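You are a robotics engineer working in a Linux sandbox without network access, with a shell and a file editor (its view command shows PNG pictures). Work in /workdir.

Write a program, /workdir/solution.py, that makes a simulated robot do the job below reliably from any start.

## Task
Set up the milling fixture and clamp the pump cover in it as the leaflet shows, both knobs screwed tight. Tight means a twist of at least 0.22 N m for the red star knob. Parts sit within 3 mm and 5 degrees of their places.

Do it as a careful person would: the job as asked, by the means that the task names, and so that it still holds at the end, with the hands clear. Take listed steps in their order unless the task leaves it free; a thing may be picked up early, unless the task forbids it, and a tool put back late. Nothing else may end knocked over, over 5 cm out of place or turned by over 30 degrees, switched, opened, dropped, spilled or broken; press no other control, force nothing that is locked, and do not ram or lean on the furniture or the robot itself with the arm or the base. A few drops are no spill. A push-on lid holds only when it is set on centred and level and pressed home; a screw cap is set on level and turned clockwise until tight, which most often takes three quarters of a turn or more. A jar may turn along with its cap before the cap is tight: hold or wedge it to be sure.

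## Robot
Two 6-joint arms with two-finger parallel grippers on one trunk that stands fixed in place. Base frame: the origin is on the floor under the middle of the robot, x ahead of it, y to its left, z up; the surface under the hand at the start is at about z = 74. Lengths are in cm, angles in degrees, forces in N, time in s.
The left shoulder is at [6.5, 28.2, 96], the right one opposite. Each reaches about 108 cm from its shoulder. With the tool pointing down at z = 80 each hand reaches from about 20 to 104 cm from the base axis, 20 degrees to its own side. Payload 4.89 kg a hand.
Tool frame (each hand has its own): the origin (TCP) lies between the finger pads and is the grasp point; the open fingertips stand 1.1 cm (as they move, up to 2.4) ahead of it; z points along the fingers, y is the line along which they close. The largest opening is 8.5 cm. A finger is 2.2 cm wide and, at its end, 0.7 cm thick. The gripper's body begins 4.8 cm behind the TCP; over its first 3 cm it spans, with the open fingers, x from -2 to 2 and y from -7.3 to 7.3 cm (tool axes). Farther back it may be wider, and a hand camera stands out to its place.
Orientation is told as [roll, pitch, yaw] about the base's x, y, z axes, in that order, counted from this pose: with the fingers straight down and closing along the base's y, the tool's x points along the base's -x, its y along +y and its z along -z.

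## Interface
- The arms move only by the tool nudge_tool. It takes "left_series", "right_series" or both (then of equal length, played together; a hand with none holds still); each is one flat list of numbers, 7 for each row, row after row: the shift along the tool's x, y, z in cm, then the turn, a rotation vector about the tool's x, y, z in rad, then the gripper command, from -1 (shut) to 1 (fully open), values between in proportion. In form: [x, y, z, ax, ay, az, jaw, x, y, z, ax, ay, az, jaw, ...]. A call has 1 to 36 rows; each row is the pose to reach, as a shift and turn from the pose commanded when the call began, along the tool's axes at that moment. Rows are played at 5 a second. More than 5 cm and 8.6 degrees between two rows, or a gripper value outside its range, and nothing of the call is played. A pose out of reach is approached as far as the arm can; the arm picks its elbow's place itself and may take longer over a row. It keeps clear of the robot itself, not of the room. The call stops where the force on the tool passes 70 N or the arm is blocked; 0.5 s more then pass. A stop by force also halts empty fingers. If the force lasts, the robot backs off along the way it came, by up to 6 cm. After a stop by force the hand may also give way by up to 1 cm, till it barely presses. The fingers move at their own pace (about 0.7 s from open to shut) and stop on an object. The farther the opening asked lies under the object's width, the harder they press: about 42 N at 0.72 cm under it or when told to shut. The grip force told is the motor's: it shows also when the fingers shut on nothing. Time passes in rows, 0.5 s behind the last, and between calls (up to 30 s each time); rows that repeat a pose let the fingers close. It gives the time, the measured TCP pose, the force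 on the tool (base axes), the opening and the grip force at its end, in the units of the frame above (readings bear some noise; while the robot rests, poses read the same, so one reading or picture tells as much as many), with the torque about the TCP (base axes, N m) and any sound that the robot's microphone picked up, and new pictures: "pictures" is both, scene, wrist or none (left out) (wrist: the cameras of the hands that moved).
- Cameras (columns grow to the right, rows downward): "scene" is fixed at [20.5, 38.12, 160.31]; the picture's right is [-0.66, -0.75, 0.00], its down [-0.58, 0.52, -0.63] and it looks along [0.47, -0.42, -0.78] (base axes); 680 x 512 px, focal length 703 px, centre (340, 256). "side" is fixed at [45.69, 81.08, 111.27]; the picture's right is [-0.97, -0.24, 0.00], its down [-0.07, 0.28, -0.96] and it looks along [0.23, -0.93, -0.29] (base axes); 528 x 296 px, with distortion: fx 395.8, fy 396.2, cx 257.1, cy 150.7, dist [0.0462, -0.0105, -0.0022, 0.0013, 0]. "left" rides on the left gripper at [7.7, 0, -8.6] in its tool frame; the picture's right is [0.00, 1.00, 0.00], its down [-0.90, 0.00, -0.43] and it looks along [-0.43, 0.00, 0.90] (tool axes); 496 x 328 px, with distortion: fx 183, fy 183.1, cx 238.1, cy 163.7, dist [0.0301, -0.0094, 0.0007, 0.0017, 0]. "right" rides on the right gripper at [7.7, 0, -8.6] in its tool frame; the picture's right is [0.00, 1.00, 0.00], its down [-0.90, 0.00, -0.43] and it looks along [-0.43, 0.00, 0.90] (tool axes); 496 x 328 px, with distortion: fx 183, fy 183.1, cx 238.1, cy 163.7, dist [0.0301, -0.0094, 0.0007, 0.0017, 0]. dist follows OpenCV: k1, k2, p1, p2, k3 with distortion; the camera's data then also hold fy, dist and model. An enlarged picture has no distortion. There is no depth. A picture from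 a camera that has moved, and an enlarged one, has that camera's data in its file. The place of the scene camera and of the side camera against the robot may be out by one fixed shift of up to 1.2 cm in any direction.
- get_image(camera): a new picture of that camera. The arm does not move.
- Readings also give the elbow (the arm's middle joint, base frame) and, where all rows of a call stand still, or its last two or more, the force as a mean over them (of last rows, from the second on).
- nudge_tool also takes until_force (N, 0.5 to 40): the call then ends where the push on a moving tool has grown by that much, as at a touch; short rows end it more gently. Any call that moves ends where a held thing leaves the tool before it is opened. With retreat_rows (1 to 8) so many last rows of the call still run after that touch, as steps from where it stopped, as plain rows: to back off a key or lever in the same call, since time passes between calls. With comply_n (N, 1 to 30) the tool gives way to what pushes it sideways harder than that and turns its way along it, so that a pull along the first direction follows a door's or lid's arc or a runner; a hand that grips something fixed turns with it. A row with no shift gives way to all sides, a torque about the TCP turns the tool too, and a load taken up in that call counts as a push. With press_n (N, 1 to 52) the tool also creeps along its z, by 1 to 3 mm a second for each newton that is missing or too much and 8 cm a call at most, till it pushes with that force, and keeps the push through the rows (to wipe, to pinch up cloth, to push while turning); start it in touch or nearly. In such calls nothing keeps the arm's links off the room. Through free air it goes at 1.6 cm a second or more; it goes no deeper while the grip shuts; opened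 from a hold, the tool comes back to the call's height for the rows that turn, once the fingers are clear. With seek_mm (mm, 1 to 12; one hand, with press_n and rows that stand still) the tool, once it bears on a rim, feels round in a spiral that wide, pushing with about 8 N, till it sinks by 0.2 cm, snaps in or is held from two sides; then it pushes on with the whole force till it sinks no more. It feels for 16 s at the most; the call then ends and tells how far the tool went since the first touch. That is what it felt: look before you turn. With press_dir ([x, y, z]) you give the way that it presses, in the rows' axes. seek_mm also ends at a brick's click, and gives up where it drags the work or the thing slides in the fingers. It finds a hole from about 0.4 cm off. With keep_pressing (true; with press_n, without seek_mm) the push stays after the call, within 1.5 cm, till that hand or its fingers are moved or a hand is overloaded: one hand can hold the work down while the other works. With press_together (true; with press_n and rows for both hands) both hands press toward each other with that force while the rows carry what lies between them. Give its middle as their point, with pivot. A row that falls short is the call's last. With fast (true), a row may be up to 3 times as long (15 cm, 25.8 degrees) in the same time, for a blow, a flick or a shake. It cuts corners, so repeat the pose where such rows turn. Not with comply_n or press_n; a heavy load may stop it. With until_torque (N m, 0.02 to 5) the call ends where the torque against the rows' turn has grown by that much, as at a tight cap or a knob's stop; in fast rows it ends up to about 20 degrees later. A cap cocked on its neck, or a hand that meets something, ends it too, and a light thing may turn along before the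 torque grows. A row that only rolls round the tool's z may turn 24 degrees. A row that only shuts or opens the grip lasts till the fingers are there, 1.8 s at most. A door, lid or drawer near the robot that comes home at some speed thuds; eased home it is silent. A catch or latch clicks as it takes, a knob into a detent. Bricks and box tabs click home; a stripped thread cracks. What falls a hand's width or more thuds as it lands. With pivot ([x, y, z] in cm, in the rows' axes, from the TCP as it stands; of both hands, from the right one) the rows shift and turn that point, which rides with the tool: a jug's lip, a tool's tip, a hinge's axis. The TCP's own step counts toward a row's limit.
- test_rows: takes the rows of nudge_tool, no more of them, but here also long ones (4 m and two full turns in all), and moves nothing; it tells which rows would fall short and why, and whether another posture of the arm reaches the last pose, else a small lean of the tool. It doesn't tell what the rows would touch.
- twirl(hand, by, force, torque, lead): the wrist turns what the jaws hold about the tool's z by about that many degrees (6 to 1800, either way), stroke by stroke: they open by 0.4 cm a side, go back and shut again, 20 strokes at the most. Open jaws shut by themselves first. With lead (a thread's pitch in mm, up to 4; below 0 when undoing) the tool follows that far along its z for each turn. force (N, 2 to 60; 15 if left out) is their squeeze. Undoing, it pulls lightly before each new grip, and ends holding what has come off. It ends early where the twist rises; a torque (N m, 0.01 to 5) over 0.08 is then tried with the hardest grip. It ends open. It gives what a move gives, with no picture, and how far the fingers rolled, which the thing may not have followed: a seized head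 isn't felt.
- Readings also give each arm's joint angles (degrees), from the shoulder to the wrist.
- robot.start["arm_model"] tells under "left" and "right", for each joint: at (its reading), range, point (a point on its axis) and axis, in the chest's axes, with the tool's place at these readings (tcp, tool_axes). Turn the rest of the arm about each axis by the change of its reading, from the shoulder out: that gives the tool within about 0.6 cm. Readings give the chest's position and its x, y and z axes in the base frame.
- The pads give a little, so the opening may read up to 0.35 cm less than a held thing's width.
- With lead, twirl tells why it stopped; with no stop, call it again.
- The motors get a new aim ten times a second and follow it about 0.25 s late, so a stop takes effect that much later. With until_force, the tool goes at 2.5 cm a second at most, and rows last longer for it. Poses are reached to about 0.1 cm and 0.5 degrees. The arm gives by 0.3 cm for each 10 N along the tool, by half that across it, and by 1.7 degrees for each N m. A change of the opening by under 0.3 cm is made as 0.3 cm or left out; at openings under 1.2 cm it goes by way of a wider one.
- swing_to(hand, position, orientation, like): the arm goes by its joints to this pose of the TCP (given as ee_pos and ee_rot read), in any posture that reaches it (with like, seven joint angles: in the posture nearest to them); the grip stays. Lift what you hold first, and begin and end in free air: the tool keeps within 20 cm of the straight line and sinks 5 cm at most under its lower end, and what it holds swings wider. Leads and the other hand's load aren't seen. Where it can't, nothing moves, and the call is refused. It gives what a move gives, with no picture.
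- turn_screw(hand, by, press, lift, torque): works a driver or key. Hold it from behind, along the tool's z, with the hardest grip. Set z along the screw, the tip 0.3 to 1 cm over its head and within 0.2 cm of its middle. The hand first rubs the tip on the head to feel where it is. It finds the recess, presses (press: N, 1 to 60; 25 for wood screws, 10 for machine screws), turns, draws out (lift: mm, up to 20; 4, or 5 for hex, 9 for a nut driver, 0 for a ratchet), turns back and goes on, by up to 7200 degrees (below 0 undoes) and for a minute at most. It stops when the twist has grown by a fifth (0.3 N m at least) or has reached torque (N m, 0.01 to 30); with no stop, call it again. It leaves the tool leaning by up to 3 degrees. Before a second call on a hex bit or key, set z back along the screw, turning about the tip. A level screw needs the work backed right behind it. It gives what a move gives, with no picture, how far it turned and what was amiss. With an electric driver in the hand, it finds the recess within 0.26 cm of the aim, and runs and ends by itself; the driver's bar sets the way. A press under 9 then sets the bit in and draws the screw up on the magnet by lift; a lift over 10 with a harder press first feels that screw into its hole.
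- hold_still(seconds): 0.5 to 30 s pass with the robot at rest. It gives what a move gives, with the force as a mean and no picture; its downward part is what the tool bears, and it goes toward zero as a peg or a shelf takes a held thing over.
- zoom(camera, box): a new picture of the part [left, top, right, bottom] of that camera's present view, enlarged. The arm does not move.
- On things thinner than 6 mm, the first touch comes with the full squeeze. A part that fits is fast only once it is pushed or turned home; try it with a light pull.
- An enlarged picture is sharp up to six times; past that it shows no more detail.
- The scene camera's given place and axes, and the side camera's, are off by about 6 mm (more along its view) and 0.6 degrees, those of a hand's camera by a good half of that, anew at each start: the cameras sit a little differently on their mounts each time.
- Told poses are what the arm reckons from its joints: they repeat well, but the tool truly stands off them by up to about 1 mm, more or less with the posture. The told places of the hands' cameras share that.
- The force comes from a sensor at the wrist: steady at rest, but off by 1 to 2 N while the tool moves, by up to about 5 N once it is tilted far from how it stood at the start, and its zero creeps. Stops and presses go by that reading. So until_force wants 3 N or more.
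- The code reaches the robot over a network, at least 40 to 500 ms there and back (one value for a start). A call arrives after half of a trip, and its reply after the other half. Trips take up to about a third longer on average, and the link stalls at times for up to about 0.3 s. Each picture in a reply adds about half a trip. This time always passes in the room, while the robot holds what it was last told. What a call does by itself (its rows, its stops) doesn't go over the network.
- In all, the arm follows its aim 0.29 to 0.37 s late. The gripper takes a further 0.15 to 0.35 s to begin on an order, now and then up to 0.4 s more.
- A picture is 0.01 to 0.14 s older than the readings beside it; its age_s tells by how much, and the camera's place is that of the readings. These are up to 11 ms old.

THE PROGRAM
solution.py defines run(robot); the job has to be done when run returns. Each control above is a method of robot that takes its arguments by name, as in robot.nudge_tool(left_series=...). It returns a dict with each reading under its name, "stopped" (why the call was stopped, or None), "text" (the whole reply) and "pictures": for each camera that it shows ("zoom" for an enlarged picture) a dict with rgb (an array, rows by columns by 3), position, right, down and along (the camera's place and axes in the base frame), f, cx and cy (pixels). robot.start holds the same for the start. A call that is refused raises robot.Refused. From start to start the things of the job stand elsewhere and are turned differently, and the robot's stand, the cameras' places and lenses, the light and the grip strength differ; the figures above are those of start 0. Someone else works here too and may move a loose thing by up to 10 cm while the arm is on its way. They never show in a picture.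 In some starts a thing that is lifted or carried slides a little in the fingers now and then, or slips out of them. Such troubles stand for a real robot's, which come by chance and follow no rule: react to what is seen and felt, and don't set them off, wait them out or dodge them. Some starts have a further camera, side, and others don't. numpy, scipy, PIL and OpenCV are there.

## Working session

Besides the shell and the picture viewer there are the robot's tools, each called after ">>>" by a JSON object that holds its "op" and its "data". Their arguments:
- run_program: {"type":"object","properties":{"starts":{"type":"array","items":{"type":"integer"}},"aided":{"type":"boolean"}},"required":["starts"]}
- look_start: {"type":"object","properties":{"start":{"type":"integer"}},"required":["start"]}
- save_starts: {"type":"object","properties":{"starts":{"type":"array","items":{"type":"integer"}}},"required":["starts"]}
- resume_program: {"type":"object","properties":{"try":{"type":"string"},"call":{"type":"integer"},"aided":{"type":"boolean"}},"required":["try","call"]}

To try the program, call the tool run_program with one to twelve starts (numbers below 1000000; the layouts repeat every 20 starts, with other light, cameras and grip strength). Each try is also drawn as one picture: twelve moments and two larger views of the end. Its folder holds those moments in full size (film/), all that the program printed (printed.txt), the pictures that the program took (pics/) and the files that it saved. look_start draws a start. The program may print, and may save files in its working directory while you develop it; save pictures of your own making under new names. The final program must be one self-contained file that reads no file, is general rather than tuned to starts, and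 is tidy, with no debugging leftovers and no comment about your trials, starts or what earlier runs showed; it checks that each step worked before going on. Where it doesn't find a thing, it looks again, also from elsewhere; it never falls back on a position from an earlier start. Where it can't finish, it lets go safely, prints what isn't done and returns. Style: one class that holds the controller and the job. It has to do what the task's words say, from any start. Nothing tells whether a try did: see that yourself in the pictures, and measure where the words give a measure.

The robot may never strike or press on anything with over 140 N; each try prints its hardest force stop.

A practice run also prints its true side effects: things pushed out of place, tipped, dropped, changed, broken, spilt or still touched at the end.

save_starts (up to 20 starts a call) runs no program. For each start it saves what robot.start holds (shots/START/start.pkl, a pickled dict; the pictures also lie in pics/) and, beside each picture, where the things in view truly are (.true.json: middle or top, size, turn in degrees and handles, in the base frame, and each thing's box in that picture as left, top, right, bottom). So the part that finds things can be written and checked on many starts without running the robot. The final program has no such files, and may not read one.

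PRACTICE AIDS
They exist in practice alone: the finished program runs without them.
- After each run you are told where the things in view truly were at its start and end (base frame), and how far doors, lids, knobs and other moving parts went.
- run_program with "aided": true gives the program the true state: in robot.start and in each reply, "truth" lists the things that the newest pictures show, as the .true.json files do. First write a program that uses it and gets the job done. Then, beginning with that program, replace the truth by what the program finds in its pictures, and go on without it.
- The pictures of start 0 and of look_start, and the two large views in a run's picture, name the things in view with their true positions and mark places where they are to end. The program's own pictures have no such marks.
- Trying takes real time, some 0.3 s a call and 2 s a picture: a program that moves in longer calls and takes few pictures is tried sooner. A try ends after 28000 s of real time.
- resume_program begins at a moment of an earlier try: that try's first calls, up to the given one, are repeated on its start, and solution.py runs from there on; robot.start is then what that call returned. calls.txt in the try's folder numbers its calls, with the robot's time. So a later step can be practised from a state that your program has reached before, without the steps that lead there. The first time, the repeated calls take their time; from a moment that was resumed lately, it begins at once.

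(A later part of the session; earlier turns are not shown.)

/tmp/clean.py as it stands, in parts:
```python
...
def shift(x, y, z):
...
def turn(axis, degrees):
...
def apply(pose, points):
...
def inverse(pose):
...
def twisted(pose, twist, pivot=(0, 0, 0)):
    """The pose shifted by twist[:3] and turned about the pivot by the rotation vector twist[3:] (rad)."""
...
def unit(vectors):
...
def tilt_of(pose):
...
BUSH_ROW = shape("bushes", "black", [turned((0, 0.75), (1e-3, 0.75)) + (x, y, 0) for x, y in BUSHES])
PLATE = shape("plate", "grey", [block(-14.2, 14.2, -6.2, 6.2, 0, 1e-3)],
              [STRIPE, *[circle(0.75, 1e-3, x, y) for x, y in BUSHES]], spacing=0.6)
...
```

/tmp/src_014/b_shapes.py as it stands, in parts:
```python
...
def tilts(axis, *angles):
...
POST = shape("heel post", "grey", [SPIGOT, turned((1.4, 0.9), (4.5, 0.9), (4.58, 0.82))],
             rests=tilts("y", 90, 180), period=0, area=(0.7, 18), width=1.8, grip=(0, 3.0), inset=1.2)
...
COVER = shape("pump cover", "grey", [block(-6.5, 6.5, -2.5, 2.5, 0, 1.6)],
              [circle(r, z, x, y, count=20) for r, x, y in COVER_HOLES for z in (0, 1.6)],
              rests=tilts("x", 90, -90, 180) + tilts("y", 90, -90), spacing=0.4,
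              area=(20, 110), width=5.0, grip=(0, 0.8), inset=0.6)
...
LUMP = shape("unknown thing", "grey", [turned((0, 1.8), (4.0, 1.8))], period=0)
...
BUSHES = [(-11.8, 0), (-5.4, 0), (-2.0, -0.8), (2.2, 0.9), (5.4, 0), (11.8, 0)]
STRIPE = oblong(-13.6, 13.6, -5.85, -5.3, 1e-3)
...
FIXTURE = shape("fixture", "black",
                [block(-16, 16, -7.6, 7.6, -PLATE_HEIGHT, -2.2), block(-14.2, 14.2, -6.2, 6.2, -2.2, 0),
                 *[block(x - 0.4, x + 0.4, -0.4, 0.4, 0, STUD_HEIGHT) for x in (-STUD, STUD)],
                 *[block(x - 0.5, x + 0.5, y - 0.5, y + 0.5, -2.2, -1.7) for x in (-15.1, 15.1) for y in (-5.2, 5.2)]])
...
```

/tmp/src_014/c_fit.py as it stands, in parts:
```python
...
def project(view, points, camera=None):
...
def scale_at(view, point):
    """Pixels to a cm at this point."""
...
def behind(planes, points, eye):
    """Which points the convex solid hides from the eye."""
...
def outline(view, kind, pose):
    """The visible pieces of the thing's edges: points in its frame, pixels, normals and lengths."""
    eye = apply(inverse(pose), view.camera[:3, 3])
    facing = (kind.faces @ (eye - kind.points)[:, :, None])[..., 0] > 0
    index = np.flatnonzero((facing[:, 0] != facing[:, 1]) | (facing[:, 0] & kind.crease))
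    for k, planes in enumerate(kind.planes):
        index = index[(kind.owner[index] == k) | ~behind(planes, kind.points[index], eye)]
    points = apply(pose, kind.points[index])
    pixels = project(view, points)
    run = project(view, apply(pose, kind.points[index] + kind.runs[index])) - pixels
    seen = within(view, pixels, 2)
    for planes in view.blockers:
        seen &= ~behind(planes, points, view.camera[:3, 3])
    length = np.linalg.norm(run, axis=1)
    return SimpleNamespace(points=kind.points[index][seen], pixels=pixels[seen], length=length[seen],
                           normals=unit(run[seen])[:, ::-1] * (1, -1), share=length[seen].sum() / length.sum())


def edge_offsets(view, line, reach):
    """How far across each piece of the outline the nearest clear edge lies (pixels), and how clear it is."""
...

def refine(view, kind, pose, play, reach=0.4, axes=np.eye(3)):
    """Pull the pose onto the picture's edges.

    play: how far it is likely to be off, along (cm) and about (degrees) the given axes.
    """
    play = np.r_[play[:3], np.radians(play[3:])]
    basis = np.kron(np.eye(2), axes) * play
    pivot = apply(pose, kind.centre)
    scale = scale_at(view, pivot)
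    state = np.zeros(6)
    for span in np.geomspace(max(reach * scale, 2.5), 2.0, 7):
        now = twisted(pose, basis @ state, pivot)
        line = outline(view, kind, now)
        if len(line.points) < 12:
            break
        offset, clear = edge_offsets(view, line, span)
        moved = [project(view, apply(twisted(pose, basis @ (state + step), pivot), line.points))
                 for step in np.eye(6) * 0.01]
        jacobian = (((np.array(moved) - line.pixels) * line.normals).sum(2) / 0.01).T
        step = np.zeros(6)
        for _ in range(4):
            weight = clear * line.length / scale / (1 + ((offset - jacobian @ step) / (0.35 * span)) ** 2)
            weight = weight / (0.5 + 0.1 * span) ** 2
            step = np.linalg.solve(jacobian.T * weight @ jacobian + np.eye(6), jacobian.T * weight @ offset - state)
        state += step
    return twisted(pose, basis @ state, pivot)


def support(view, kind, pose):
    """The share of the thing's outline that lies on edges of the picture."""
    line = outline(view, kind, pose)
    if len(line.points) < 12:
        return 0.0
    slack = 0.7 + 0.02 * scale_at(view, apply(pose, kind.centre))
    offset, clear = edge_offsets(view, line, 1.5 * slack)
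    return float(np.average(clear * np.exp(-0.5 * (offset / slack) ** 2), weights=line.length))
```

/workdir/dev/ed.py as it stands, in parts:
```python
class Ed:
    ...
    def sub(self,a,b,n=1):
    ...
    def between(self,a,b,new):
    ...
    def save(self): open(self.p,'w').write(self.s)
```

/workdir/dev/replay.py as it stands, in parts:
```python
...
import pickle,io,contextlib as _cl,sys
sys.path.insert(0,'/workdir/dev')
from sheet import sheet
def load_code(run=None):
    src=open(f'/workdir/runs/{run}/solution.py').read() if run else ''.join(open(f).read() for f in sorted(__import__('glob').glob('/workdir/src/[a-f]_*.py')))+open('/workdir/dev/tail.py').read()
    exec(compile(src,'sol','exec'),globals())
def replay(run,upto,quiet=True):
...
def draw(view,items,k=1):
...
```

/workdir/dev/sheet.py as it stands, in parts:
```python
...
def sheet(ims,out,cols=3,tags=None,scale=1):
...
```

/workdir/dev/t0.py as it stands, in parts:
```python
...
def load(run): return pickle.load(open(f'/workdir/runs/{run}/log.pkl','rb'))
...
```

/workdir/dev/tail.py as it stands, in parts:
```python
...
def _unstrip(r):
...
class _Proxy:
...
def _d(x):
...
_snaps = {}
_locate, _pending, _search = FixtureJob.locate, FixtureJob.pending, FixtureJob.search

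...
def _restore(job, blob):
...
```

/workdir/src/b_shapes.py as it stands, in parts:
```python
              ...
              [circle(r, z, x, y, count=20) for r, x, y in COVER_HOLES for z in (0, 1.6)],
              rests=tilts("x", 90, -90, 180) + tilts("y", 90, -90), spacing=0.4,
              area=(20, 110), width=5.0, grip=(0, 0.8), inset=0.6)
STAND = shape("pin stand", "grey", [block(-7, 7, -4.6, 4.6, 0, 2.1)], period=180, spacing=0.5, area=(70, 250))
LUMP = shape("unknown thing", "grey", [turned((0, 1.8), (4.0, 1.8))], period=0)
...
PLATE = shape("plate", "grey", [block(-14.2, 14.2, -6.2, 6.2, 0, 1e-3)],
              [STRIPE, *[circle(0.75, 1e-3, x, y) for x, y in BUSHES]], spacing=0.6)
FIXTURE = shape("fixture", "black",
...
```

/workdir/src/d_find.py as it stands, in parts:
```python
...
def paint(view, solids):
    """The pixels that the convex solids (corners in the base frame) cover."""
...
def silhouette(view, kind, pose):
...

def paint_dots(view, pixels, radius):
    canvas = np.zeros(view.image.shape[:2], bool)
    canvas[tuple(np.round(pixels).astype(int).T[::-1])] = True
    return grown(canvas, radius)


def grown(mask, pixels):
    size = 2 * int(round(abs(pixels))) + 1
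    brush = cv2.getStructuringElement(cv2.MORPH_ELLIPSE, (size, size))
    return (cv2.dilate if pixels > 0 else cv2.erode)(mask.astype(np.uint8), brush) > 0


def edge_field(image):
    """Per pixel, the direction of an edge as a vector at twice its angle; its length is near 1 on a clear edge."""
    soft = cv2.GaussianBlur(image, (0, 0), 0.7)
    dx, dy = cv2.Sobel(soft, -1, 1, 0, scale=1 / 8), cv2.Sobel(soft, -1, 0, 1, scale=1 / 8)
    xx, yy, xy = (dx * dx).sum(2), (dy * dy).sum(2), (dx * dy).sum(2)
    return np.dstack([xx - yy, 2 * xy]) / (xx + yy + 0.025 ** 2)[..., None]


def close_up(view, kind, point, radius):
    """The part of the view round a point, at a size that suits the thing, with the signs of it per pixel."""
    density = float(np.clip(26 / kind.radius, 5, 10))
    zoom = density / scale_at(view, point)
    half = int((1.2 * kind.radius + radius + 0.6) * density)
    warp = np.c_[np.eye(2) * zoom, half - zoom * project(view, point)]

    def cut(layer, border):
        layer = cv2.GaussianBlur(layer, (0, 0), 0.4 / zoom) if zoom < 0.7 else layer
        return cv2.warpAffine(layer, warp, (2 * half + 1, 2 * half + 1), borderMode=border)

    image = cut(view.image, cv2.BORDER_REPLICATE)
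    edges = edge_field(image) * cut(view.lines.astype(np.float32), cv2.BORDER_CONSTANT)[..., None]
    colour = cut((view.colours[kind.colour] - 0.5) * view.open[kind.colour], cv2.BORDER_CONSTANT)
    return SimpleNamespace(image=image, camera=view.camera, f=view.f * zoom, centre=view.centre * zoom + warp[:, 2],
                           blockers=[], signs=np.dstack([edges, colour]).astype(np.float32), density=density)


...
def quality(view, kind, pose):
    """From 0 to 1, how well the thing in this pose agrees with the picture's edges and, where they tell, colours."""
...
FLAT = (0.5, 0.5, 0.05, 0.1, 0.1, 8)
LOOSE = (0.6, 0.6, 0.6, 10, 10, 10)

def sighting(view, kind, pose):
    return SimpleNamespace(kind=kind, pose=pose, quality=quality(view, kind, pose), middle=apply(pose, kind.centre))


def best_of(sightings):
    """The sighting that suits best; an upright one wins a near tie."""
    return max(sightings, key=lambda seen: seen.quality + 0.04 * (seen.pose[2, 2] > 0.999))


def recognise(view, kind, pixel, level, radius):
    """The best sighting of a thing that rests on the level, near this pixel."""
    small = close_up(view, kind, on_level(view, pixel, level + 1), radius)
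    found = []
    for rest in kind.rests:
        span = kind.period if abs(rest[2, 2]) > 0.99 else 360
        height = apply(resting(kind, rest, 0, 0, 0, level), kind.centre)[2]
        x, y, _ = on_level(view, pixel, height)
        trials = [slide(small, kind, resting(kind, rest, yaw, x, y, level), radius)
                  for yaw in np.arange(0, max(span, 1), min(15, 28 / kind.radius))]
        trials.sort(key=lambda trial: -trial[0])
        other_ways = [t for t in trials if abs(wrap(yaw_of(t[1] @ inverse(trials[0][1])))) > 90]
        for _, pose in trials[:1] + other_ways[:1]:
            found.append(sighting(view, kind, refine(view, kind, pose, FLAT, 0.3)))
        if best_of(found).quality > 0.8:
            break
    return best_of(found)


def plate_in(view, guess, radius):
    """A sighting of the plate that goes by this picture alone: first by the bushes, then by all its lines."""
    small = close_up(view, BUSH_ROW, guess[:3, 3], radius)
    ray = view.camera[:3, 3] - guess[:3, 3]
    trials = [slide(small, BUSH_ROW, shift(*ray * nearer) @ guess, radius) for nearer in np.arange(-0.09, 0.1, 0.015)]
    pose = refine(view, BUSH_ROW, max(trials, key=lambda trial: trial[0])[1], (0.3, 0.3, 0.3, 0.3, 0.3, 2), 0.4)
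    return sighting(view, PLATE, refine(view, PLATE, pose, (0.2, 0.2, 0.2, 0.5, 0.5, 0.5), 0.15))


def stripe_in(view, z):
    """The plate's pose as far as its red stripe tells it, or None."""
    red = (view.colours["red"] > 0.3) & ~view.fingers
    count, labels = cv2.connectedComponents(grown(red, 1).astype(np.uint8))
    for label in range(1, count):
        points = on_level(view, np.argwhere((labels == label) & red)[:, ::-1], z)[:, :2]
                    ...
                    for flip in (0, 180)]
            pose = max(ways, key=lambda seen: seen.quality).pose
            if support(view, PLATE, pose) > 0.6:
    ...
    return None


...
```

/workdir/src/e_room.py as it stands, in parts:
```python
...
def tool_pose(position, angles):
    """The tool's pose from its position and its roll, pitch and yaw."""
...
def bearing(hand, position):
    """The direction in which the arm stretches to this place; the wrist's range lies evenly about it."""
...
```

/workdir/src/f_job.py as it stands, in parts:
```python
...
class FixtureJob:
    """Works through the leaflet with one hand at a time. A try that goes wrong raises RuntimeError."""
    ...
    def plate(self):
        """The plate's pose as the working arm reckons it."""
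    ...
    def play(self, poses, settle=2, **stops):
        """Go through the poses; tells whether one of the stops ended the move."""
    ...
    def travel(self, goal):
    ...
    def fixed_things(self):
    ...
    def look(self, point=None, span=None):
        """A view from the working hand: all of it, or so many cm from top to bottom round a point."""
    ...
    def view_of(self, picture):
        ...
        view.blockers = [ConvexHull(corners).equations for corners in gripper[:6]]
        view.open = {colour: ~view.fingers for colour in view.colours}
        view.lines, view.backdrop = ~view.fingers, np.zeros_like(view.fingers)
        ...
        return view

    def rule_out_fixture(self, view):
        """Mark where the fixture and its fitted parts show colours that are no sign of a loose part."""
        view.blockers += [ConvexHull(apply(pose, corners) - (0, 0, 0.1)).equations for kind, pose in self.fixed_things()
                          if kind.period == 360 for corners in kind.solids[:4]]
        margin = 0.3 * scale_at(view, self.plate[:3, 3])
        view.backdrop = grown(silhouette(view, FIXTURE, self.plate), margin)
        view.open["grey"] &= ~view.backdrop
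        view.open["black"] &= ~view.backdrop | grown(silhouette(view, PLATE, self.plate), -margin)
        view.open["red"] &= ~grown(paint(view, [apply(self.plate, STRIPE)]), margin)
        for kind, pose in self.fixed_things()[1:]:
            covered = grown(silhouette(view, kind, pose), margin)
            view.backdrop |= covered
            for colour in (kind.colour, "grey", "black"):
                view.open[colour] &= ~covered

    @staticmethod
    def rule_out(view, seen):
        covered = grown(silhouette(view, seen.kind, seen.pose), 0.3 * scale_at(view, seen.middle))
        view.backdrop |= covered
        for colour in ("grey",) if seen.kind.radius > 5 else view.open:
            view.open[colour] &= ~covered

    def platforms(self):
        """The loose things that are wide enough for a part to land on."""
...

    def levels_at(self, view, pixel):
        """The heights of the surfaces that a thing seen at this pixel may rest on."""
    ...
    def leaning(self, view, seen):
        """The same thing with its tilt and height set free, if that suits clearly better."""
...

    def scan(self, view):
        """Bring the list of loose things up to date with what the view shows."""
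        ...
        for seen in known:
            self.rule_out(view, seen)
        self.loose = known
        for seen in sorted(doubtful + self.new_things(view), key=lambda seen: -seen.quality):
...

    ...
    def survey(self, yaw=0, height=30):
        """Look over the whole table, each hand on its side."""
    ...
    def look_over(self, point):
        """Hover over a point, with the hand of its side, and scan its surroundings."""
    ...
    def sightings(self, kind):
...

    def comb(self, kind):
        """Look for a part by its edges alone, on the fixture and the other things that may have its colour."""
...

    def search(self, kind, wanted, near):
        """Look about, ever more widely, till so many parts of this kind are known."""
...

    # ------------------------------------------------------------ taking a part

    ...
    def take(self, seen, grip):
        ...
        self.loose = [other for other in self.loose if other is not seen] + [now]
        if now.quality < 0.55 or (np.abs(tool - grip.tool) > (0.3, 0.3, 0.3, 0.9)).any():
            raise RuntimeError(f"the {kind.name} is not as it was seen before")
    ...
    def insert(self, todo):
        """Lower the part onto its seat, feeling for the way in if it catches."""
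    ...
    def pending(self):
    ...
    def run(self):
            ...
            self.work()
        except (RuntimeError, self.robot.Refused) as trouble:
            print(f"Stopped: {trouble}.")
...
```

```bash
cd /workdir && sed -n 150,200p dev/tail.py; cat dev/ed.py dev/build.sh; nproc; grep -h "inspect" runs/013*/log.txt | sed 's/.*-> <//' | awk '{print $NF}' | tr -d '>' | sort | uniq -c | tr '\n' ';'
```

```text
    _snaps[real] = _z.compress(_pk.dumps(d), 1)
    print(f'[{self.robot.t:.0f}s #{self.robot.n} {self.hand[0]}] SNAP {real} {todo.name}')
    if len(self.fitted) >= self.robot.until or self.robot.t > TMAX:
        raise SystemExit('steps done' if self.robot.t < TMAX else 'time up')
    return _locate(self, todo)


def _futile(self, kind, wanted, near):
    _search(self, kind, wanted, near)
    if len(self.sightings(kind)) < wanted and STRESS:
        raise SystemExit('NOT FOUND ' + kind.name)


FixtureJob.locate, FixtureJob.search = _snap, _futile


def _restore(job, blob):
    d = _pk.loads(_z.decompress(blob))
    kinds = {k.name: k for k in (*KINDS, LUMP)}
    job.loose = [SimpleNamespace(kind=kinds[n], pose=p, quality=q, middle=apply(p, kinds[n].centre)) for n, p, q in d.pop('loose')]
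    job.fitted = {LEAFLET[i].name: LEAFLET[i] for i in d.pop('fitted')}
    vars(job).update(d)
    job.find_fixture = lambda: None
    job.survey = lambda: vars(job).pop('survey')


def _auto(robot):
    import glob
    best = []
    for f in glob.glob('/workdir/snaps/*.pkl'):
        (n, blob), = _pk.load(open(f, 'rb')).items()
        d = _pk.loads(_z.decompress(blob))
        best.append((sum(np.linalg.norm(d['aim'][h][:3, 3] - robot.start[h + '_ee_pos']) for h in HANDS) + abs(d.get('t', robot.start['t'] + 0.3) - robot.start['t']), f, n))
    _, f, n = min(best)
    return f, n, f.split('/')[-1].rsplit('_', 1)[0]


def run(robot):
    global SNAP
    SNAP = _auto(robot) if robot.start['t'] > 1 else None
    snap = SNAP and _pk.load(open(SNAP[0], 'rb'))
    p = _Proxy(robot, _pk.load(open(f'/workdir/runs/{SNAP[2]}/tape.pkl', 'rb'))[:1] if SNAP else None)
    p.base = SNAP[1] if SNAP else 0
    with open('log.txt', 'w') as f, contextlib.redirect_stdout(f):
        try:
            p.job = job = FixtureJob(p)
            if SNAP:
                _restore(job, snap[SNAP[1]])
                job.state = robot.start
                p.log.append(('resume', SNAP, _strip(robot.start)))
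                p.log[0], p.log[1:] = (*p.log[0], p.log[1]), []
class Ed:
    def __init__(self,p): self.p='/workdir/src/'+p; self.s=open(self.p).read()
    def sub(self,a,b,n=1):
        assert self.s.count(a)>=1,('missing',a)
        assert n==0 or self.s.count(a)==n,('count',self.s.count(a),a)
        self.s=self.s.replace(a,b); return self
    def between(self,a,b,new):
        assert self.s.count(a)==1,('count',self.s.count(a),a)
        i=self.s.index(a); j=self.s.index(b,i+1) if b else len(self.s)
        self.s=self.s[:i]+new+self.s[j:]; return self
    def save(self): open(self.p,'w').write(self.s)
#!/bin/bash
# build.sh [dev [NAME=value ...]]   (SNAP=run:call)
cd /workdir
cat src/[a-f]_*.py > /tmp/clean.py
if [ "$1" = dev ]; then cat /tmp/clean.py dev/tail.py > solution.py; shift
 for a in "$@"; do k=${a%%=*}; v=${a#*=}
  if [ $k = SNAP ]; then r=${v%%:*}; n=${v#*:}; f=/workdir/runs/$r/snaps.pkl; [ -f $f ] || f=/workdir/snaps/${r}_$n.pkl; v="('$f', $n, '$r')"; fi
  sed -i "s|^$k = .*|$k = $v|" solution.py; done
else cp /tmp/clean.py solution.py; fi
python3 -m py_compile solution.py && wc -l solution.py
2
      1 0.55;      1 0.63;      1 0.70;      2 0.75;      3 0.76;      4 0.77;      4 0.78;      3 0.79;     10 0.80;      9 0.81;      6 0.82;     15 0.83;     20 0.84;     14 0.85;     16 0.86;     13 0.87;     13 0.88;     19 0.89;     15 0.90;      7 0.91;      1 0.92;      3 0.93;      2 None;
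```

```bash
cd /workdir && cp -r src /workdir/dev/src_021 && grep -H "inspect" runs/013*/log.txt | grep -E "q 0\.(5|6|7[0-5]).?> *$|None" | cut -c1-220
cat > /tmp/e1.py <<'EOF'
import sys; sys.path.insert(0,'/workdir/dev')
from ed import Ed
e=Ed('c_fit.py')
e.sub('''        seen &= ~behind(planes, points, view.camera[:3, 3])
    length''','''        seen &= ~behind(planes, points, view.camera[:3, 3])
    seen[seen] = view.lines[tuple(np.round(pixels[seen]).astype(int).T[::-1])]
    length''')
e.between('def refine(','def support(','''def pulls(view, kind, poses, reach):
    """Per piece of the outline in the first pose: the offset to its edge, the reach and the weight of that
    edge, and how far the piece moves in each of the other poses. Lengths are in pixels."""
    line = outline(view, kind, poses[0])
    if len(line.points) < 12:
        return np.empty((0, len(poses) + 2))
    offset, clear = edge_offsets(view, line, reach)
    weight = clear * line.length / scale_at(view, apply(poses[0], kind.centre)) / (0.5 + 0.1 * reach) ** 2
    moved = [((project(view, apply(pose, line.points)) - line.pixels) * line.normals).sum(1) for pose in poses[1:]]
    return np.column_stack([offset, np.full_like(offset, reach), weight, *moved])


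def refine(views, kind, pose, play, reach=0.4, axes=np.eye(3)):
    """Pull the pose onto the pictures' edges.

    play: how far it is likely to be off, along (cm) and about (degrees) the given axes.
    """
    basis = np.kron(np.eye(2), axes) * np.r_[play[:3], np.radians(play[3:])]
    pivot, state = apply(pose, kind.centre), np.zeros(6)
    for reaches in np.geomspace([max(reach * scale_at(view, pivot), 2.5) for view in views], 2.0, 7):
        poses = [twisted(pose, basis @ (state + nudge), pivot) for nudge in np.eye(7, 6, -1) * 0.01]
        rows = np.concatenate([pulls(view, kind, poses, pixels) for view, pixels in zip(views, reaches)])
        if len(rows) == 0:
            break
        (offset, span, trust), jacobian, step = rows.T[:3], rows[:, 3:] / 0.01, np.zeros(6)
        for _ in range(4):
            weight = trust / (1 + ((offset - jacobian @ step) / (0.35 * span)) ** 2)
            step = np.linalg.solve(jacobian.T * weight @ jacobian + np.eye(6), jacobian.T * weight @ offset - state)
        state += step
    return twisted(pose, basis @ state, pivot)


''')
e.save()
e=Ed('d_find.py')
e.sub('''    edges = edge_field(image) * cut(view.lines.astype(np.float32), cv2.BORDER_CONSTANT)[..., None]
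''','''    edges = edge_field(image) * cut((view.lines & ~view.fingers).astype(np.float32), cv2.BORDER_CONSTANT)[..., None]
''')
e.sub('''                           blockers=[], signs=np.dstack([edges, colour]).astype(np.float32), density=density)''',
'''                           blockers=[], lines=np.ones(colour.shape, bool), density=density,
                           signs=np.dstack([edges, colour]).astype(np.float32))''')
e.between('def sighting(','def best_of(','''def sighting(views, kind, pose):
    """The thing in this pose, with its quality in the views; it counts for less if much of it is hidden."""
    shares = [outline(view, kind, pose).share for view in views]
    mean = np.dot(shares, [quality(view, kind, pose) for view in views]) / max(sum(shares), 0.6 * len(views))
    return SimpleNamespace(kind=kind, pose=pose, quality=mean, middle=apply(pose, kind.centre))


''')
e.sub('sighting(view, kind, refine(view, kind, pose, FLAT, 0.3))','sighting([view], kind, refine([view], kind, pose, FLAT, 0.3))')
e.sub('refine(view, BUSH_ROW','refine([view], BUSH_ROW')
e.sub('''    return sighting(view, PLATE, refine(view, PLATE, pose, (0.2, 0.2, 0.2, 0.5, 0.5, 0.5), 0.15))''',
'''    return refine([view], PLATE, pose, (0.2, 0.2, 0.2, 0.5, 0.5, 0.5), 0.15)''')
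e.sub('"""A sighting of the plate that goes by this picture alone','"""The plate\'s pose by this picture alone')
e.sub('max(ways, key=lambda seen: seen.quality).pose','max(ways, key=lambda way: quality(view, PLATE, way))')
e.sub('''def plate_in(''','''def leaning(views, seen):
    """The same thing with its tilt and height set free, if that suits clearly better."""
    ray, found = unit(seen.middle - views[0].camera[:3, 3]), []
    for farther in np.arange(-len(views), len(views) + 1) * (1.2 if len(views) == 1 else 0.8):
        pose = refine(views[:1], seen.kind, shift(*ray * farther) @ seen.pose, LOOSE, 0.5)
        pose = refine(views, seen.kind, refine(views, seen.kind, pose, LOOSE, 0.5), LOOSE, 0.2)
        found.append(sighting(views, seen.kind, pose))
    free = max(found, key=lambda free: free.quality)
    return free if free.quality > seen.quality + 0.06 else seen


def plate_in(''')
e.save()
EOF
python3 /tmp/e1.py; grep -n "refine(\|sighting(\|leaning\|plate_in\|\.look(" src/f_job.py
```

```text
runs/013_start17/log.txt:  [741s #304 l] inspect(<heel post [60.41 15.19 77.45] tilt 1 yaw -2 q 0.65>) -> <heel post [60.41 15.24 77.46] tilt 0 yaw 1 q 0.55> 
runs/013_start19/log.txt:  [456s #212 r] inspect(<washer [ 48.2  -28.21  74.23] tilt 12 yaw 5 q 0.71>) -> <washer [ 48.11 -28.16  74.48] tilt 0 yaw -0 q 0.75> 
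runs/013_start23/log.txt:  [431s #205 l] inspect(<strap [31.42  2.9  75.38] tilt 90 yaw -91 q 0.60>) -> None 
runs/013_start27/log.txt:  [502s #228 l] inspect(<heel post [55.51 11.35 76.42] tilt 0 yaw 1 q 0.71>) -> <heel post [55.56 11.36 76.41] tilt 0 yaw -0 q 0.70> 
runs/013_start29/log.txt:  [548s #252 l] inspect(<washer [52.46  3.88 78.72] tilt 90 yaw -8 q 0.59>) -> None 
runs/013_start33/log.txt:  [300s #143 l] inspect(<heel post [54.23 17.15 76.36] tilt 0 yaw -0 q 0.71>) -> <heel post [54.24 17.19 76.37] tilt 0 yaw -1 q 0.63> 
runs/013_start8/log.txt:  [357s #163 l] inspect(<heel post [77.9  38.04 76.49] tilt 0 yaw -0 q 0.81>) -> <heel post [77.96 38.07 76.49] tilt 0 yaw -0 q 0.75> 
229:                    seen = self.leaning(view, recognise(view, kind, pixel, level, 1.2 + 0.25 * math.sqrt(area)))
236:    def leaning(self, view, seen):
242:            pose = refine(view, seen.kind, shift(*ray * farther) @ seen.pose, LOOSE, 0.5)
243:            pose = refine(view, seen.kind, pose, LOOSE, 0.2)
245:                found.append(sighting(view, seen.kind, pose))
256:                again = sighting(view, seen.kind, refine(view, seen.kind, seen.pose, FLAT))
330:                overviews.append(self.look())
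353:            view = self.look(apply(plate, (x / 2, 0, 0)), 20)
354:            seen = plate_in(view, plate, 3)
372:                view = self.look(spot, 1.3 * height)
383:        view = self.look(spot, 27)
407:                seen = self.leaning(view, seen)
429:        view = self.look(seen.middle, 2 * seen.kind.radius + 4)
433:        found = [sighting(view, seen.kind, refine(view, seen.kind, seen.pose, FLAT))]
435:        best = self.leaning(view, best_of(found))
505:        view = self.look(seen.middle, 2 * kind.radius + 2)
506:        now = self.leaning(view, sighting(view, kind, refine(view, kind, seen.pose, FLAT, 0.5)))
555:        view = self.look(apply(self.held_pose(), kind.centre), 2 * kind.radius + 2.2)
558:            pose = refine(view, kind, shift(0, 0, -sunk) @ view.tool @ hold, (0.15, 0.06, 0.3, 0.3, 2, 1), 0.25,
663:        view = self.look(apply(seat, kind.centre), 2 * kind.radius + 3)
666:        pose = max((refine(view, kind, guess, (0.15, 0.15, 0.15, 1, 1, 5), 0.25) for guess in guesses),
671:        return sighting(view, kind, pose) if good else None
```

```bash
cd /workdir && cat > /tmp/e2.py <<'EOF'
import sys; sys.path.insert(0,'/workdir/dev')
from ed import Ed
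e=Ed('f_job.py')
e.between('        view.open = {colour: ~view.fingers','    def platforms(','''        view.blockers += [ConvexHull(apply(pose, corners) - (0, 0, 0.1)).equations
                          for kind, pose in self.fixed_things() * (hand in self.plates) if kind.period == 360
                          for corners in kind.solids[:4]]
        view.open = {colour: ~view.fingers for colour in view.colours}
        view.lines, view.backdrop = np.ones_like(view.fingers), np.zeros_like(view.fingers)
        return view

    def look_for_loose(self, point, span):
        """A view in which the colours and lines of the fixture and its fitted parts count for nothing."""
        view = self.look(point, span)
        margin = 0.3 * scale_at(view, self.plate[:3, 3])
        rule_out(view, FIXTURE, self.plate, ["grey"])
        view.open["black"] &= ~view.backdrop | grown(silhouette(view, PLATE, self.plate), -margin)
        view.open["red"] &= ~grown(paint(view, [apply(self.plate, STRIPE)]), margin)
        for kind, pose in [(PLATE, self.plate), *self.fixed_things()[1:]]:
            rule_out(view, kind, pose, [] if kind is PLATE else [kind.colour, "grey", "black"])
        return view

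''')
e.between('    def leaning(','    def scan(','')
e.sub('''                    seen = self.leaning(view, recognise(view, kind, pixel, level, 1.2 + 0.25 * math.sqrt(area)))
                    if outline(view, kind, seen.pose).share > 0.6:
                        found.append(seen)
''','''                    seen = recognise(view, kind, pixel, level, 1.2 + 0.25 * math.sqrt(area))
                    found.append(leaning([view], seen) if 0.35 < seen.quality < 0.75 else seen)
''')
e.sub('again = sighting(view, seen.kind, refine(view, seen.kind, seen.pose, FLAT))','again = sighting([view], seen.kind, refine([view], seen.kind, seen.pose, FLAT))')
e.sub('''            self.rule_out(view, seen)
        self.loose = known''','''            rule_out(view, seen.kind, seen.pose)
        self.loose = known''')
e.sub('self.rule_out(view, seen)','rule_out(view, seen.kind, seen.pose)')
e.sub('''            seen = plate_in(view, plate, 3)
            if support(view, PLATE, seen.pose) > 0.8:
                views.append((view, seen.pose))''','''            pose = plate_in(view, plate, 3)
            if support(view, PLATE, pose) > 0.8:
                views.append((view, pose))''')
e.sub('view = self.look(spot, 1.3 * height)','view = self.look_for_loose(spot, 1.3 * height)')
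e.sub('view = self.look(spot, 27)','view = self.look_for_loose(spot, 27)')
e.between('    def comb(','    # ------------------------------------------------------------ taking a part','''    def look_at(self, seen, side=None):
        """A close view of a loose thing, from where the hand is or from a side (a turn about the thing)."""
        if side is not None:
            place = (*seen.middle[:2], max(self.table + 17, seen.middle[2] + 12))
            self.travel(tool_pose(place, (0, 0, bearing(self.hand, seen.middle) + side)) @ shift(3, 0, 0))
        view = self.look_for_loose(seen.middle, 2 * seen.kind.radius + 4)
        for other in self.loose:
            if other is not seen and other.kind is not LUMP:
                rule_out(view, other.kind, other.pose)
        return view

    def guesses(self, view, seen):
        """The ways in which a thing of this kind may rest about where it was seen, as far as one view tells."""
        pixel = project(view, seen.middle)
        return [sighting([view], seen.kind, refine([view], seen.kind, seen.pose, FLAT)),
                *[recognise(view, seen.kind, pixel, level, 1.5) for level in self.levels_at(view, pixel)]]

    def inspect(self, seen):
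        """Look closely at a loose thing, from three sides unless it plainly stands on the table.

        Returns its new sighting, or None.
        """
        kind, views = seen.kind, [self.look_at(seen)]
        best = best_of(self.guesses(views[0], seen))
        if best.quality < 0.76 or tilt_of(best.pose) > 1 or abs(best.pose[2, 3] - self.table) > 0.25:
            views += [self.look_at(seen, side) for side in (75, -75)]
            best = best_of(leaning([view, *[other for other in views if other is not view]],
                                   sighting(views, kind, refine(views, kind, guess.pose, FLAT)))
                           for view in views for guess in self.guesses(view, seen))
        self.loose = [other for other in self.loose if other is not seen]
        if best.quality < 0.55:
            return None
        self.loose.append(best)
        return best

    def comb(self, kind):
        """Look for a part by its edges alone, on the fixture and the other things that may have its colour."""
        for platform, pose in [(FIXTURE, self.plate), *self.platforms()]:
            view, stride = self.look_over(pose[:3, 3]), max(5.0, kind.radius)
            rows = [np.linspace(-half, half, 2 * math.ceil(2 * half / stride) + 1)[1::2]
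                    for half in platform.corners.max(0)[:2]]
            pixels = project(view, apply(pose, [(x, y, 1.5) for x, y in itertools.product(*rows)]))
            found = [recognise(view, kind, pixel, level, 0.7 * stride)
                     for pixel in pixels for level in self.levels_at(view, pixel)]
            found = [leaning([view], seen) for seen in sorted(found, key=lambda seen: -seen.quality)[:8]]
            for seen in sorted(found, key=lambda seen: -seen.quality)[:3]:
                if seen.quality > 0.45:
                    self.look_over(seen.middle)
                    if self.inspect(seen):
                        return

    def searches(self, kind, near):
        """Ways to look for a part, ever wider and more thorough."""
        def lumps():
            for lump in sorted(self.sightings(LUMP), key=lambda lump: np.linalg.norm(lump.middle - near))[:4]:
                if np.linalg.norm(lump.middle - near) < 25:
                    yield functools.partial(self.look_over, lump.middle)

        comb = functools.partial(self.comb, kind)
        return itertools.chain([lambda: self.look_over(near)], lumps(), [self.survey, comb], lumps(),
                               [lambda: self.survey(70, 24), lambda: self.survey(-70, 24), comb])

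    def locate(self, todo):
        """Find the part to take next for this step, and all others of its kind, and leave the hand over it."""
        kind, seat = todo.kind, self.seat(todo)[:3, 3]
        wanted, searches = sum(later.kind is kind for later in self.pending()), self.searches(kind, self.last_seen)

        def order(seen):
            on_fixture = (np.abs(apply(inverse(self.plate), seen.middle)[:2]) < (17, 9)).all()
            return np.linalg.norm(seen.middle - seat) - 100 * on_fixture - 60 * min(seen.quality, 0.7)

        for _ in range(8):
            while len(self.sightings(kind)) < wanted and (search := next(searches, None)):
                search()
            if not self.sightings(kind):
                raise LookupError(f"no {kind.name} is in sight")
            self.last_seen = min(self.sightings(kind), key=order).middle
            self.look_over(self.last_seen)
            near = [seen for seen in self.sightings(kind) if np.linalg.norm(seen.middle - self.last_seen) < 6]
            if near and (seen := self.inspect(min(near, key=order))):
                return seen
        raise RuntimeError(f"the {kind.name} is not where it seemed to be")

''')
e.sub('''        now = self.leaning(view, sighting(view, kind, refine(view, kind, seen.pose, FLAT, 0.5)))
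''','''        now = sighting([view], kind, refine([view], kind, seen.pose, FLAT, 0.5))
''')
e.sub('if now.quality < 0.55 or (np.abs','if quality(view, kind, now.pose) < 0.5 or (np.abs')
e.sub('pose = refine(view, kind, shift(0, 0, -sunk)','pose = refine([view], kind, shift(0, 0, -sunk)')
e.sub('(refine(view, kind, guess,','(refine([view], kind, guess,')
e.sub('return sighting(view, kind, pose) if good','return sighting([view], kind, pose) if good')
e.sub('except (RuntimeError, self.robot.Refused) as trouble','except (RuntimeError, LookupError, self.robot.Refused) as trouble')
e.save()
e=Ed('d_find.py')
e.sub('''def edge_field(''','''def rule_out(view, kind, pose, colours=None):
    """Take a known thing's lines and colours out of the search for others; a wide thing may have parts on it."""
    scale, covered = scale_at(view, pose[:3, 3]), silhouette(view, kind, pose)
    dots = np.zeros_like(covered)
    dots[tuple(np.round(outline(view, kind, pose).pixels).astype(int).T[::-1])] = True
    covered = grown(covered, 0.3 * scale)
    view.lines &= ~grown(dots, 0.22 * scale)
    view.backdrop |= covered
    for colour in colours or (["grey"] if kind.radius > 5 else view.open):
        view.open[colour] &= ~covered


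def edge_field(''')
e.between('def paint_dots(','def grown(','')
e.save()
e=Ed('f_job.py')
e.sub('''        rule_out(view, FIXTURE, self.plate, ["grey"])
''','''        rule_out(view, FIXTURE, self.plate)
        rule_out(view, PLATE, self.plate)
''')
e.sub('''        for kind, pose in [(PLATE, self.plate), *self.fixed_things()[1:]]:
            rule_out(view, kind, pose, [] if kind is PLATE else [kind.colour, "grey", "black"])''','''        for kind, pose in self.fixed_things()[1:]:
            rule_out(view, kind, pose, [kind.colour, "grey", "black"])''')
e.save()
e=Ed('b_shapes.py')
e.sub('for x, y in BUSHES]], spacing=0.6)','for x, y in BUSHES]], spacing=0.35)')
e.sub('area=(70, 250))','area=(70, 250))').sub('period=180, spacing=0.5,','period=180, spacing=0.35,').sub('tilts("y", 90, -90), spacing=0.4,','tilts("y", 90, -90), spacing=0.35,')
e.save()
s=open('/workdir/dev/tail.py').read()
i=s.index('def _futile'); j=s.index('def _restore')
s=s[:i]+'FixtureJob.locate = _snap\n\n\n'+s[j:]
s=s.replace("_locate, _pending, _search = FixtureJob.locate, FixtureJob.pending, FixtureJob.search","_locate = FixtureJob.locate")
open('/workdir/dev/tail.py','w').write(s)
EOF
python3 /tmp/e2.py && dev/build.sh dev && python3 --version
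cat > dev/views.py <<'EOF'
# offline: job restored from a run's snapshot, and views of its taped pictures
exec(open('/workdir/dev/replay.py').read())
import time
load_code()
_tapes={}
def tape_of(run):
    if run not in _tapes: _tapes[run]=pickle.load(open(f'/workdir/runs/{run}/tape.pkl','rb'))
    return _tapes[run]
def job_at(run,snap):
    tape=tape_of(run); P=_Proxy(None,tape,0); J=FixtureJob(P); P.job=J
    S=pickle.load(open(f'/workdir/runs/{run}/snaps.pkl','rb')); k=max(k for k in S if k<=snap); _restore(J,S[k]); return J
def zooms(run,a,b): return [n for n,t in enumerate(tape_of(run)) if t[0]=='zoom' and a<=n<=b]
def view_at(J,run,n,loose=True):
    tape=tape_of(run); J.hand=tape[n][1]['camera']
    J.state=next(t[2] for t in tape[n::-1] if not isinstance(t[2],str) and 'left_ee_pos' in t[2])
    pic=_unstrip(tape[n][2])['pictures']['zoom']
    J.look=lambda *a: J.view_of(pic)
    v=J.look_for_loose(None,None) if loose else J.look(); v.rgb=pic['rgb']; del J.look
    return v
EOF
cat > /tmp/t1.py <<'EOF'
exec(open('/workdir/dev/views.py').read())
cases=[('61',197,201,COVER),('62',220,223,COVER),('63',168,170,COVER),('65',154,157,COVER),('67',234,237,COVER),('68',213,214,COVER),('64',220,222,POST),('70',265,267,POST),('69',230,233,COVER)]
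ims=[];nm=[]
for s,snap,n,kind in cases:
    run='021_start'+s; J=job_at(run,snap); n=zooms(run,0,n)[-1]; view=view_at(J,run,n); t=time.time()
    for o in J.loose:
        if o.kind is not LUMP and o.kind is not kind: rule_out(view,o.kind,o.pose)
    platform,pose=FIXTURE,J.plate; stride=max(5.0,kind.radius)
    rows = [np.linspace(-half, half, 2 * math.ceil(2 * half / stride) + 1)[1::2] for half in platform.corners.max(0)[:2]]
    pixels = project(view, apply(pose, [(x, y, 1.5) for x, y in itertools.product(*rows)]))
    found = [recognise(view, kind, pixel, level, 0.7 * stride) for pixel in pixels for level in J.levels_at(view, pixel)]
    found = [leaning([view], seen) for seen in sorted(found, key=lambda seen: -seen.quality)[:8]]
    found.sort(key=lambda s:-s.quality)
    print(s,n,round(time.time()-t),[_d(f) for f in found[:4]],flush=True)
    im=draw(view,[(kind,found[0].pose),(kind,found[1].pose,(0,255,255))]); im[~view.lines]//=2; ims.append(im); nm.append(s)
sheet(ims,'/tmp/s.png',3,nm,1)
EOF
timeout 570 python3 /tmp/t1.py
```

```text
1785 solution.py
Python 3.13.15
61 201 103 ['<pump cover [53.79 -2.69 77.09] tilt 25 yaw -119 q 0.77>', '<pump cover [55.84 -7.61 79.85] tilt 89 yaw 90 q 0.54>', '<pump cover [53.22 -2.69 78.25] tilt 0 yaw 60 q 0.53>', '<pump cover [55.18  2.93 79.96] tilt 90 yaw 62 q 0.37>']
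62 223 97 ['<pump cover [60.9  -2.73 83.95] tilt 90 yaw -94 q 0.47>', '<pump cover [62.52 -6.25 83.95] tilt 90 yaw -44 q 0.35>', '<pump cover [62.63  6.06 83.96] tilt 90 yaw 21 q 0.35>', '<pump cover [62.65 -5.77 85.55] tilt 90 yaw -5 q 0.33>']
63 170 98 ['<pump cover [50.95 -5.5  79.98] tilt 89 yaw 90 q 0.68>', '<pump cover [50.95 -7.62 79.99] tilt 89 yaw 90 q 0.61>', '<pump cover [50.94 -2.48 79.99] tilt 90 yaw -90 q 0.60>', '<pump cover [50.93  2.35 79.99] tilt 90 yaw -90 q 0.55>']
65 157 96 ['<pump cover [70.52  5.04 79.18] tilt 8 yaw 37 q 0.66>', '<pump cover [70.52  5.04 79.18] tilt 8 yaw 37 q 0.66>', '<pump cover [65.92 -5.19 79.19] tilt 89 yaw -90 q 0.61>', '<pump cover [68.8   5.8  80.14] tilt 87 yaw -143 q 0.54>']
67 237 108 ['<pump cover [ 58.48 -10.6   78.86] tilt 14 yaw -87 q 0.72>', '<pump cover [ 55.89 -17.55  78.47] tilt 89 yaw -90 q 0.57>', '<pump cover [ 57.5  -16.74  82.31] tilt 90 yaw -164 q 0.42>', '<pump cover [ 55.76 -14.84  80.02] tilt 90 yaw 91 q 0.41>']
```

View /tmp/s.png

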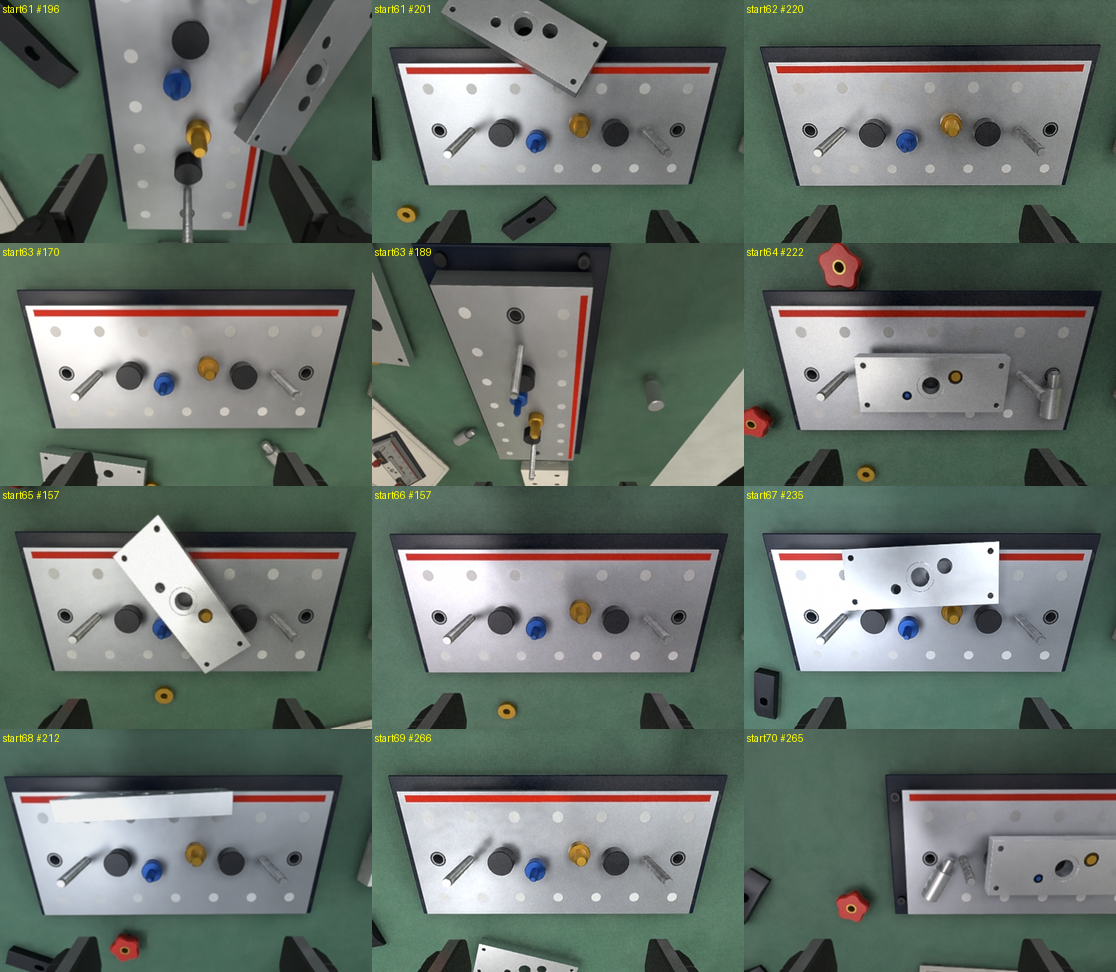

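```bash
cd /workdir && cat > /tmp/e3.py <<'EOF'
import sys; sys.path.insert(0,'/workdir/dev')
from ed import Ed
e=Ed('d_find.py')
e.between('def leaning(','def plate_in(','''def leaning(views, seen):
    """The same thing with its tilt and height set free, or turned end for end, if that suits clearly better."""
    def settled(pose):
        pose = refine(views, kind, refine(views[:1], kind, pose, LOOSE, 0.5), LOOSE, 0.5)
        return sighting(views, kind, refine(views, kind, pose, LOOSE, 0.2))

    kind, ray = seen.kind, unit(seen.middle - views[0].camera[:3, 3])
    free = best_of(settled(shift(*ray * farther) @ seen.pose) for farther in (0, 1.2, -1.2))
    free = best_of([free, *[settled(free.pose @ shift(*kind.centre) @ turn(axis, 180) @ shift(*-kind.centre))
                            for axis in ("xyz" if kind.period == 360 else "x")]])
    return free if free.quality > seen.quality + 0.06 else seen


''')
e.save()
EOF
python3 /tmp/e3.py; sed -i "s/^ims=/cases=[c for c in cases if c[0] in sys.argv[2:]]\nims=/; s#'/tmp/s.png'#sys.argv[1]#" /tmp/t1.py
export OMP_NUM_THREADS=1; (timeout 570 python3 /tmp/t1.py /tmp/s1.png 65 68 69 &  timeout 570 python3 /tmp/t1.py /tmp/s2.png 63 64 70; wait); python3 -c "
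import cv2,numpy as np
cv2.imwrite('/tmp/s.png',np.vstack([cv2.imread('/tmp/s1.png'),cv2.imread('/tmp/s2.png')]))"
```

```text
65 157 111 ['<pump cover [70.52  5.05 79.18] tilt 8 yaw -143 q 0.73>', '<pump cover [70.52  5.05 79.18] tilt 8 yaw -143 q 0.73>', '<pump cover [65.92 -5.19 79.19] tilt 89 yaw -90 q 0.61>', '<pump cover [68.8   5.8  80.14] tilt 87 yaw -143 q 0.54>']
63 170 123 ['<pump cover [50.95 -5.5  79.98] tilt 89 yaw 90 q 0.68>', '<pump cover [50.95 -7.62 79.99] tilt 89 yaw 90 q 0.61>', '<pump cover [50.94 -2.48 79.99] tilt 90 yaw -90 q 0.60>', '<pump cover [50.93  2.35 79.99] tilt 90 yaw -90 q 0.55>']
64 222 17 ['<heel post [59.36 11.57 78.43] tilt 90 yaw -152 q 0.51>', '<heel post [60.67 11.57 77.55] tilt 13 yaw -1 q 0.46>', '<heel post [49.4  -7.69 78.44] tilt 90 yaw 87 q 0.44>', '<heel post [ 51.19 -14.69  76.24] tilt 90 yaw -179 q 0.43>']
70 267 25 ['<heel post [ 65.   -11.22  77.83] tilt 7 yaw 0 q 0.58>', '<heel post [ 64.16 -10.91  78.38] tilt 90 yaw 152 q 0.58>', '<heel post [ 64.42 -10.72  78.8 ] tilt 8 yaw 0 q 0.57>', '<heel post [ 64.42 -10.72  78.8 ] tilt 8 yaw -0 q 0.57>']
68 214 99 ['<pump cover [ 65.74 -10.94  84.8 ] tilt 91 yaw 151 q 0.56>', '<pump cover [70.77 -5.68 78.8 ] tilt 8 yaw -88 q 0.42>', '<pump cover [70.85 -5.9  78.4 ] tilt 170 yaw -87 q 0.39>', '<pump cover [ 67.5  -11.54  82.1 ] tilt 99 yaw -95 q 0.38>']
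69 233 74 ['<pump cover [47.85 -4.79 78.26] tilt 0 yaw -85 q 0.74>', '<pump cover [47.85 -4.79 78.26] tilt 0 yaw -85 q 0.74>', '<pump cover [47.82 -4.27 78.18] tilt 2 yaw 95 q 0.57>', '<pump cover [ 47.57 -11.63  81.91] tilt 82 yaw 82 q 0.56>']
```

View /tmp/s.png

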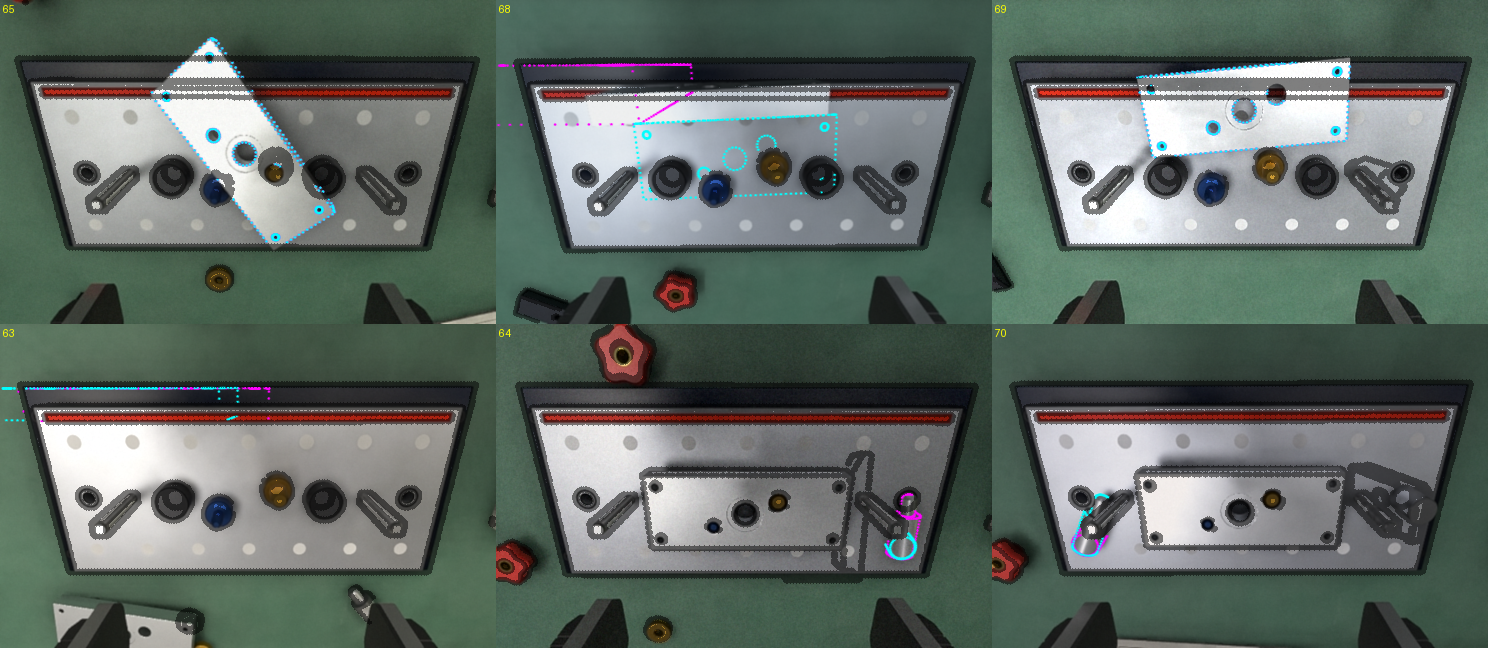

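```bash
cd /workdir && cat > /tmp/t2.py <<'EOF'
exec(open('/workdir/dev/views.py').read())
ims=[]
for s,snap,n in (('63',168,170),('63',193,189),('70',265,265),('61',197,196)):
    run='021_start'+s; J=job_at(run,snap); n=zooms(run,0,n)[-1]; view=view_at(J,run,n,False); view.blockers=[]
    ims.append(draw(view,[(FIXTURE,J.plate)],2))
sheet(ims,'/tmp/s.png',2,list('abcd'),0.8)
EOF
python3 /tmp/t2.py
```

```text
(no output)
```

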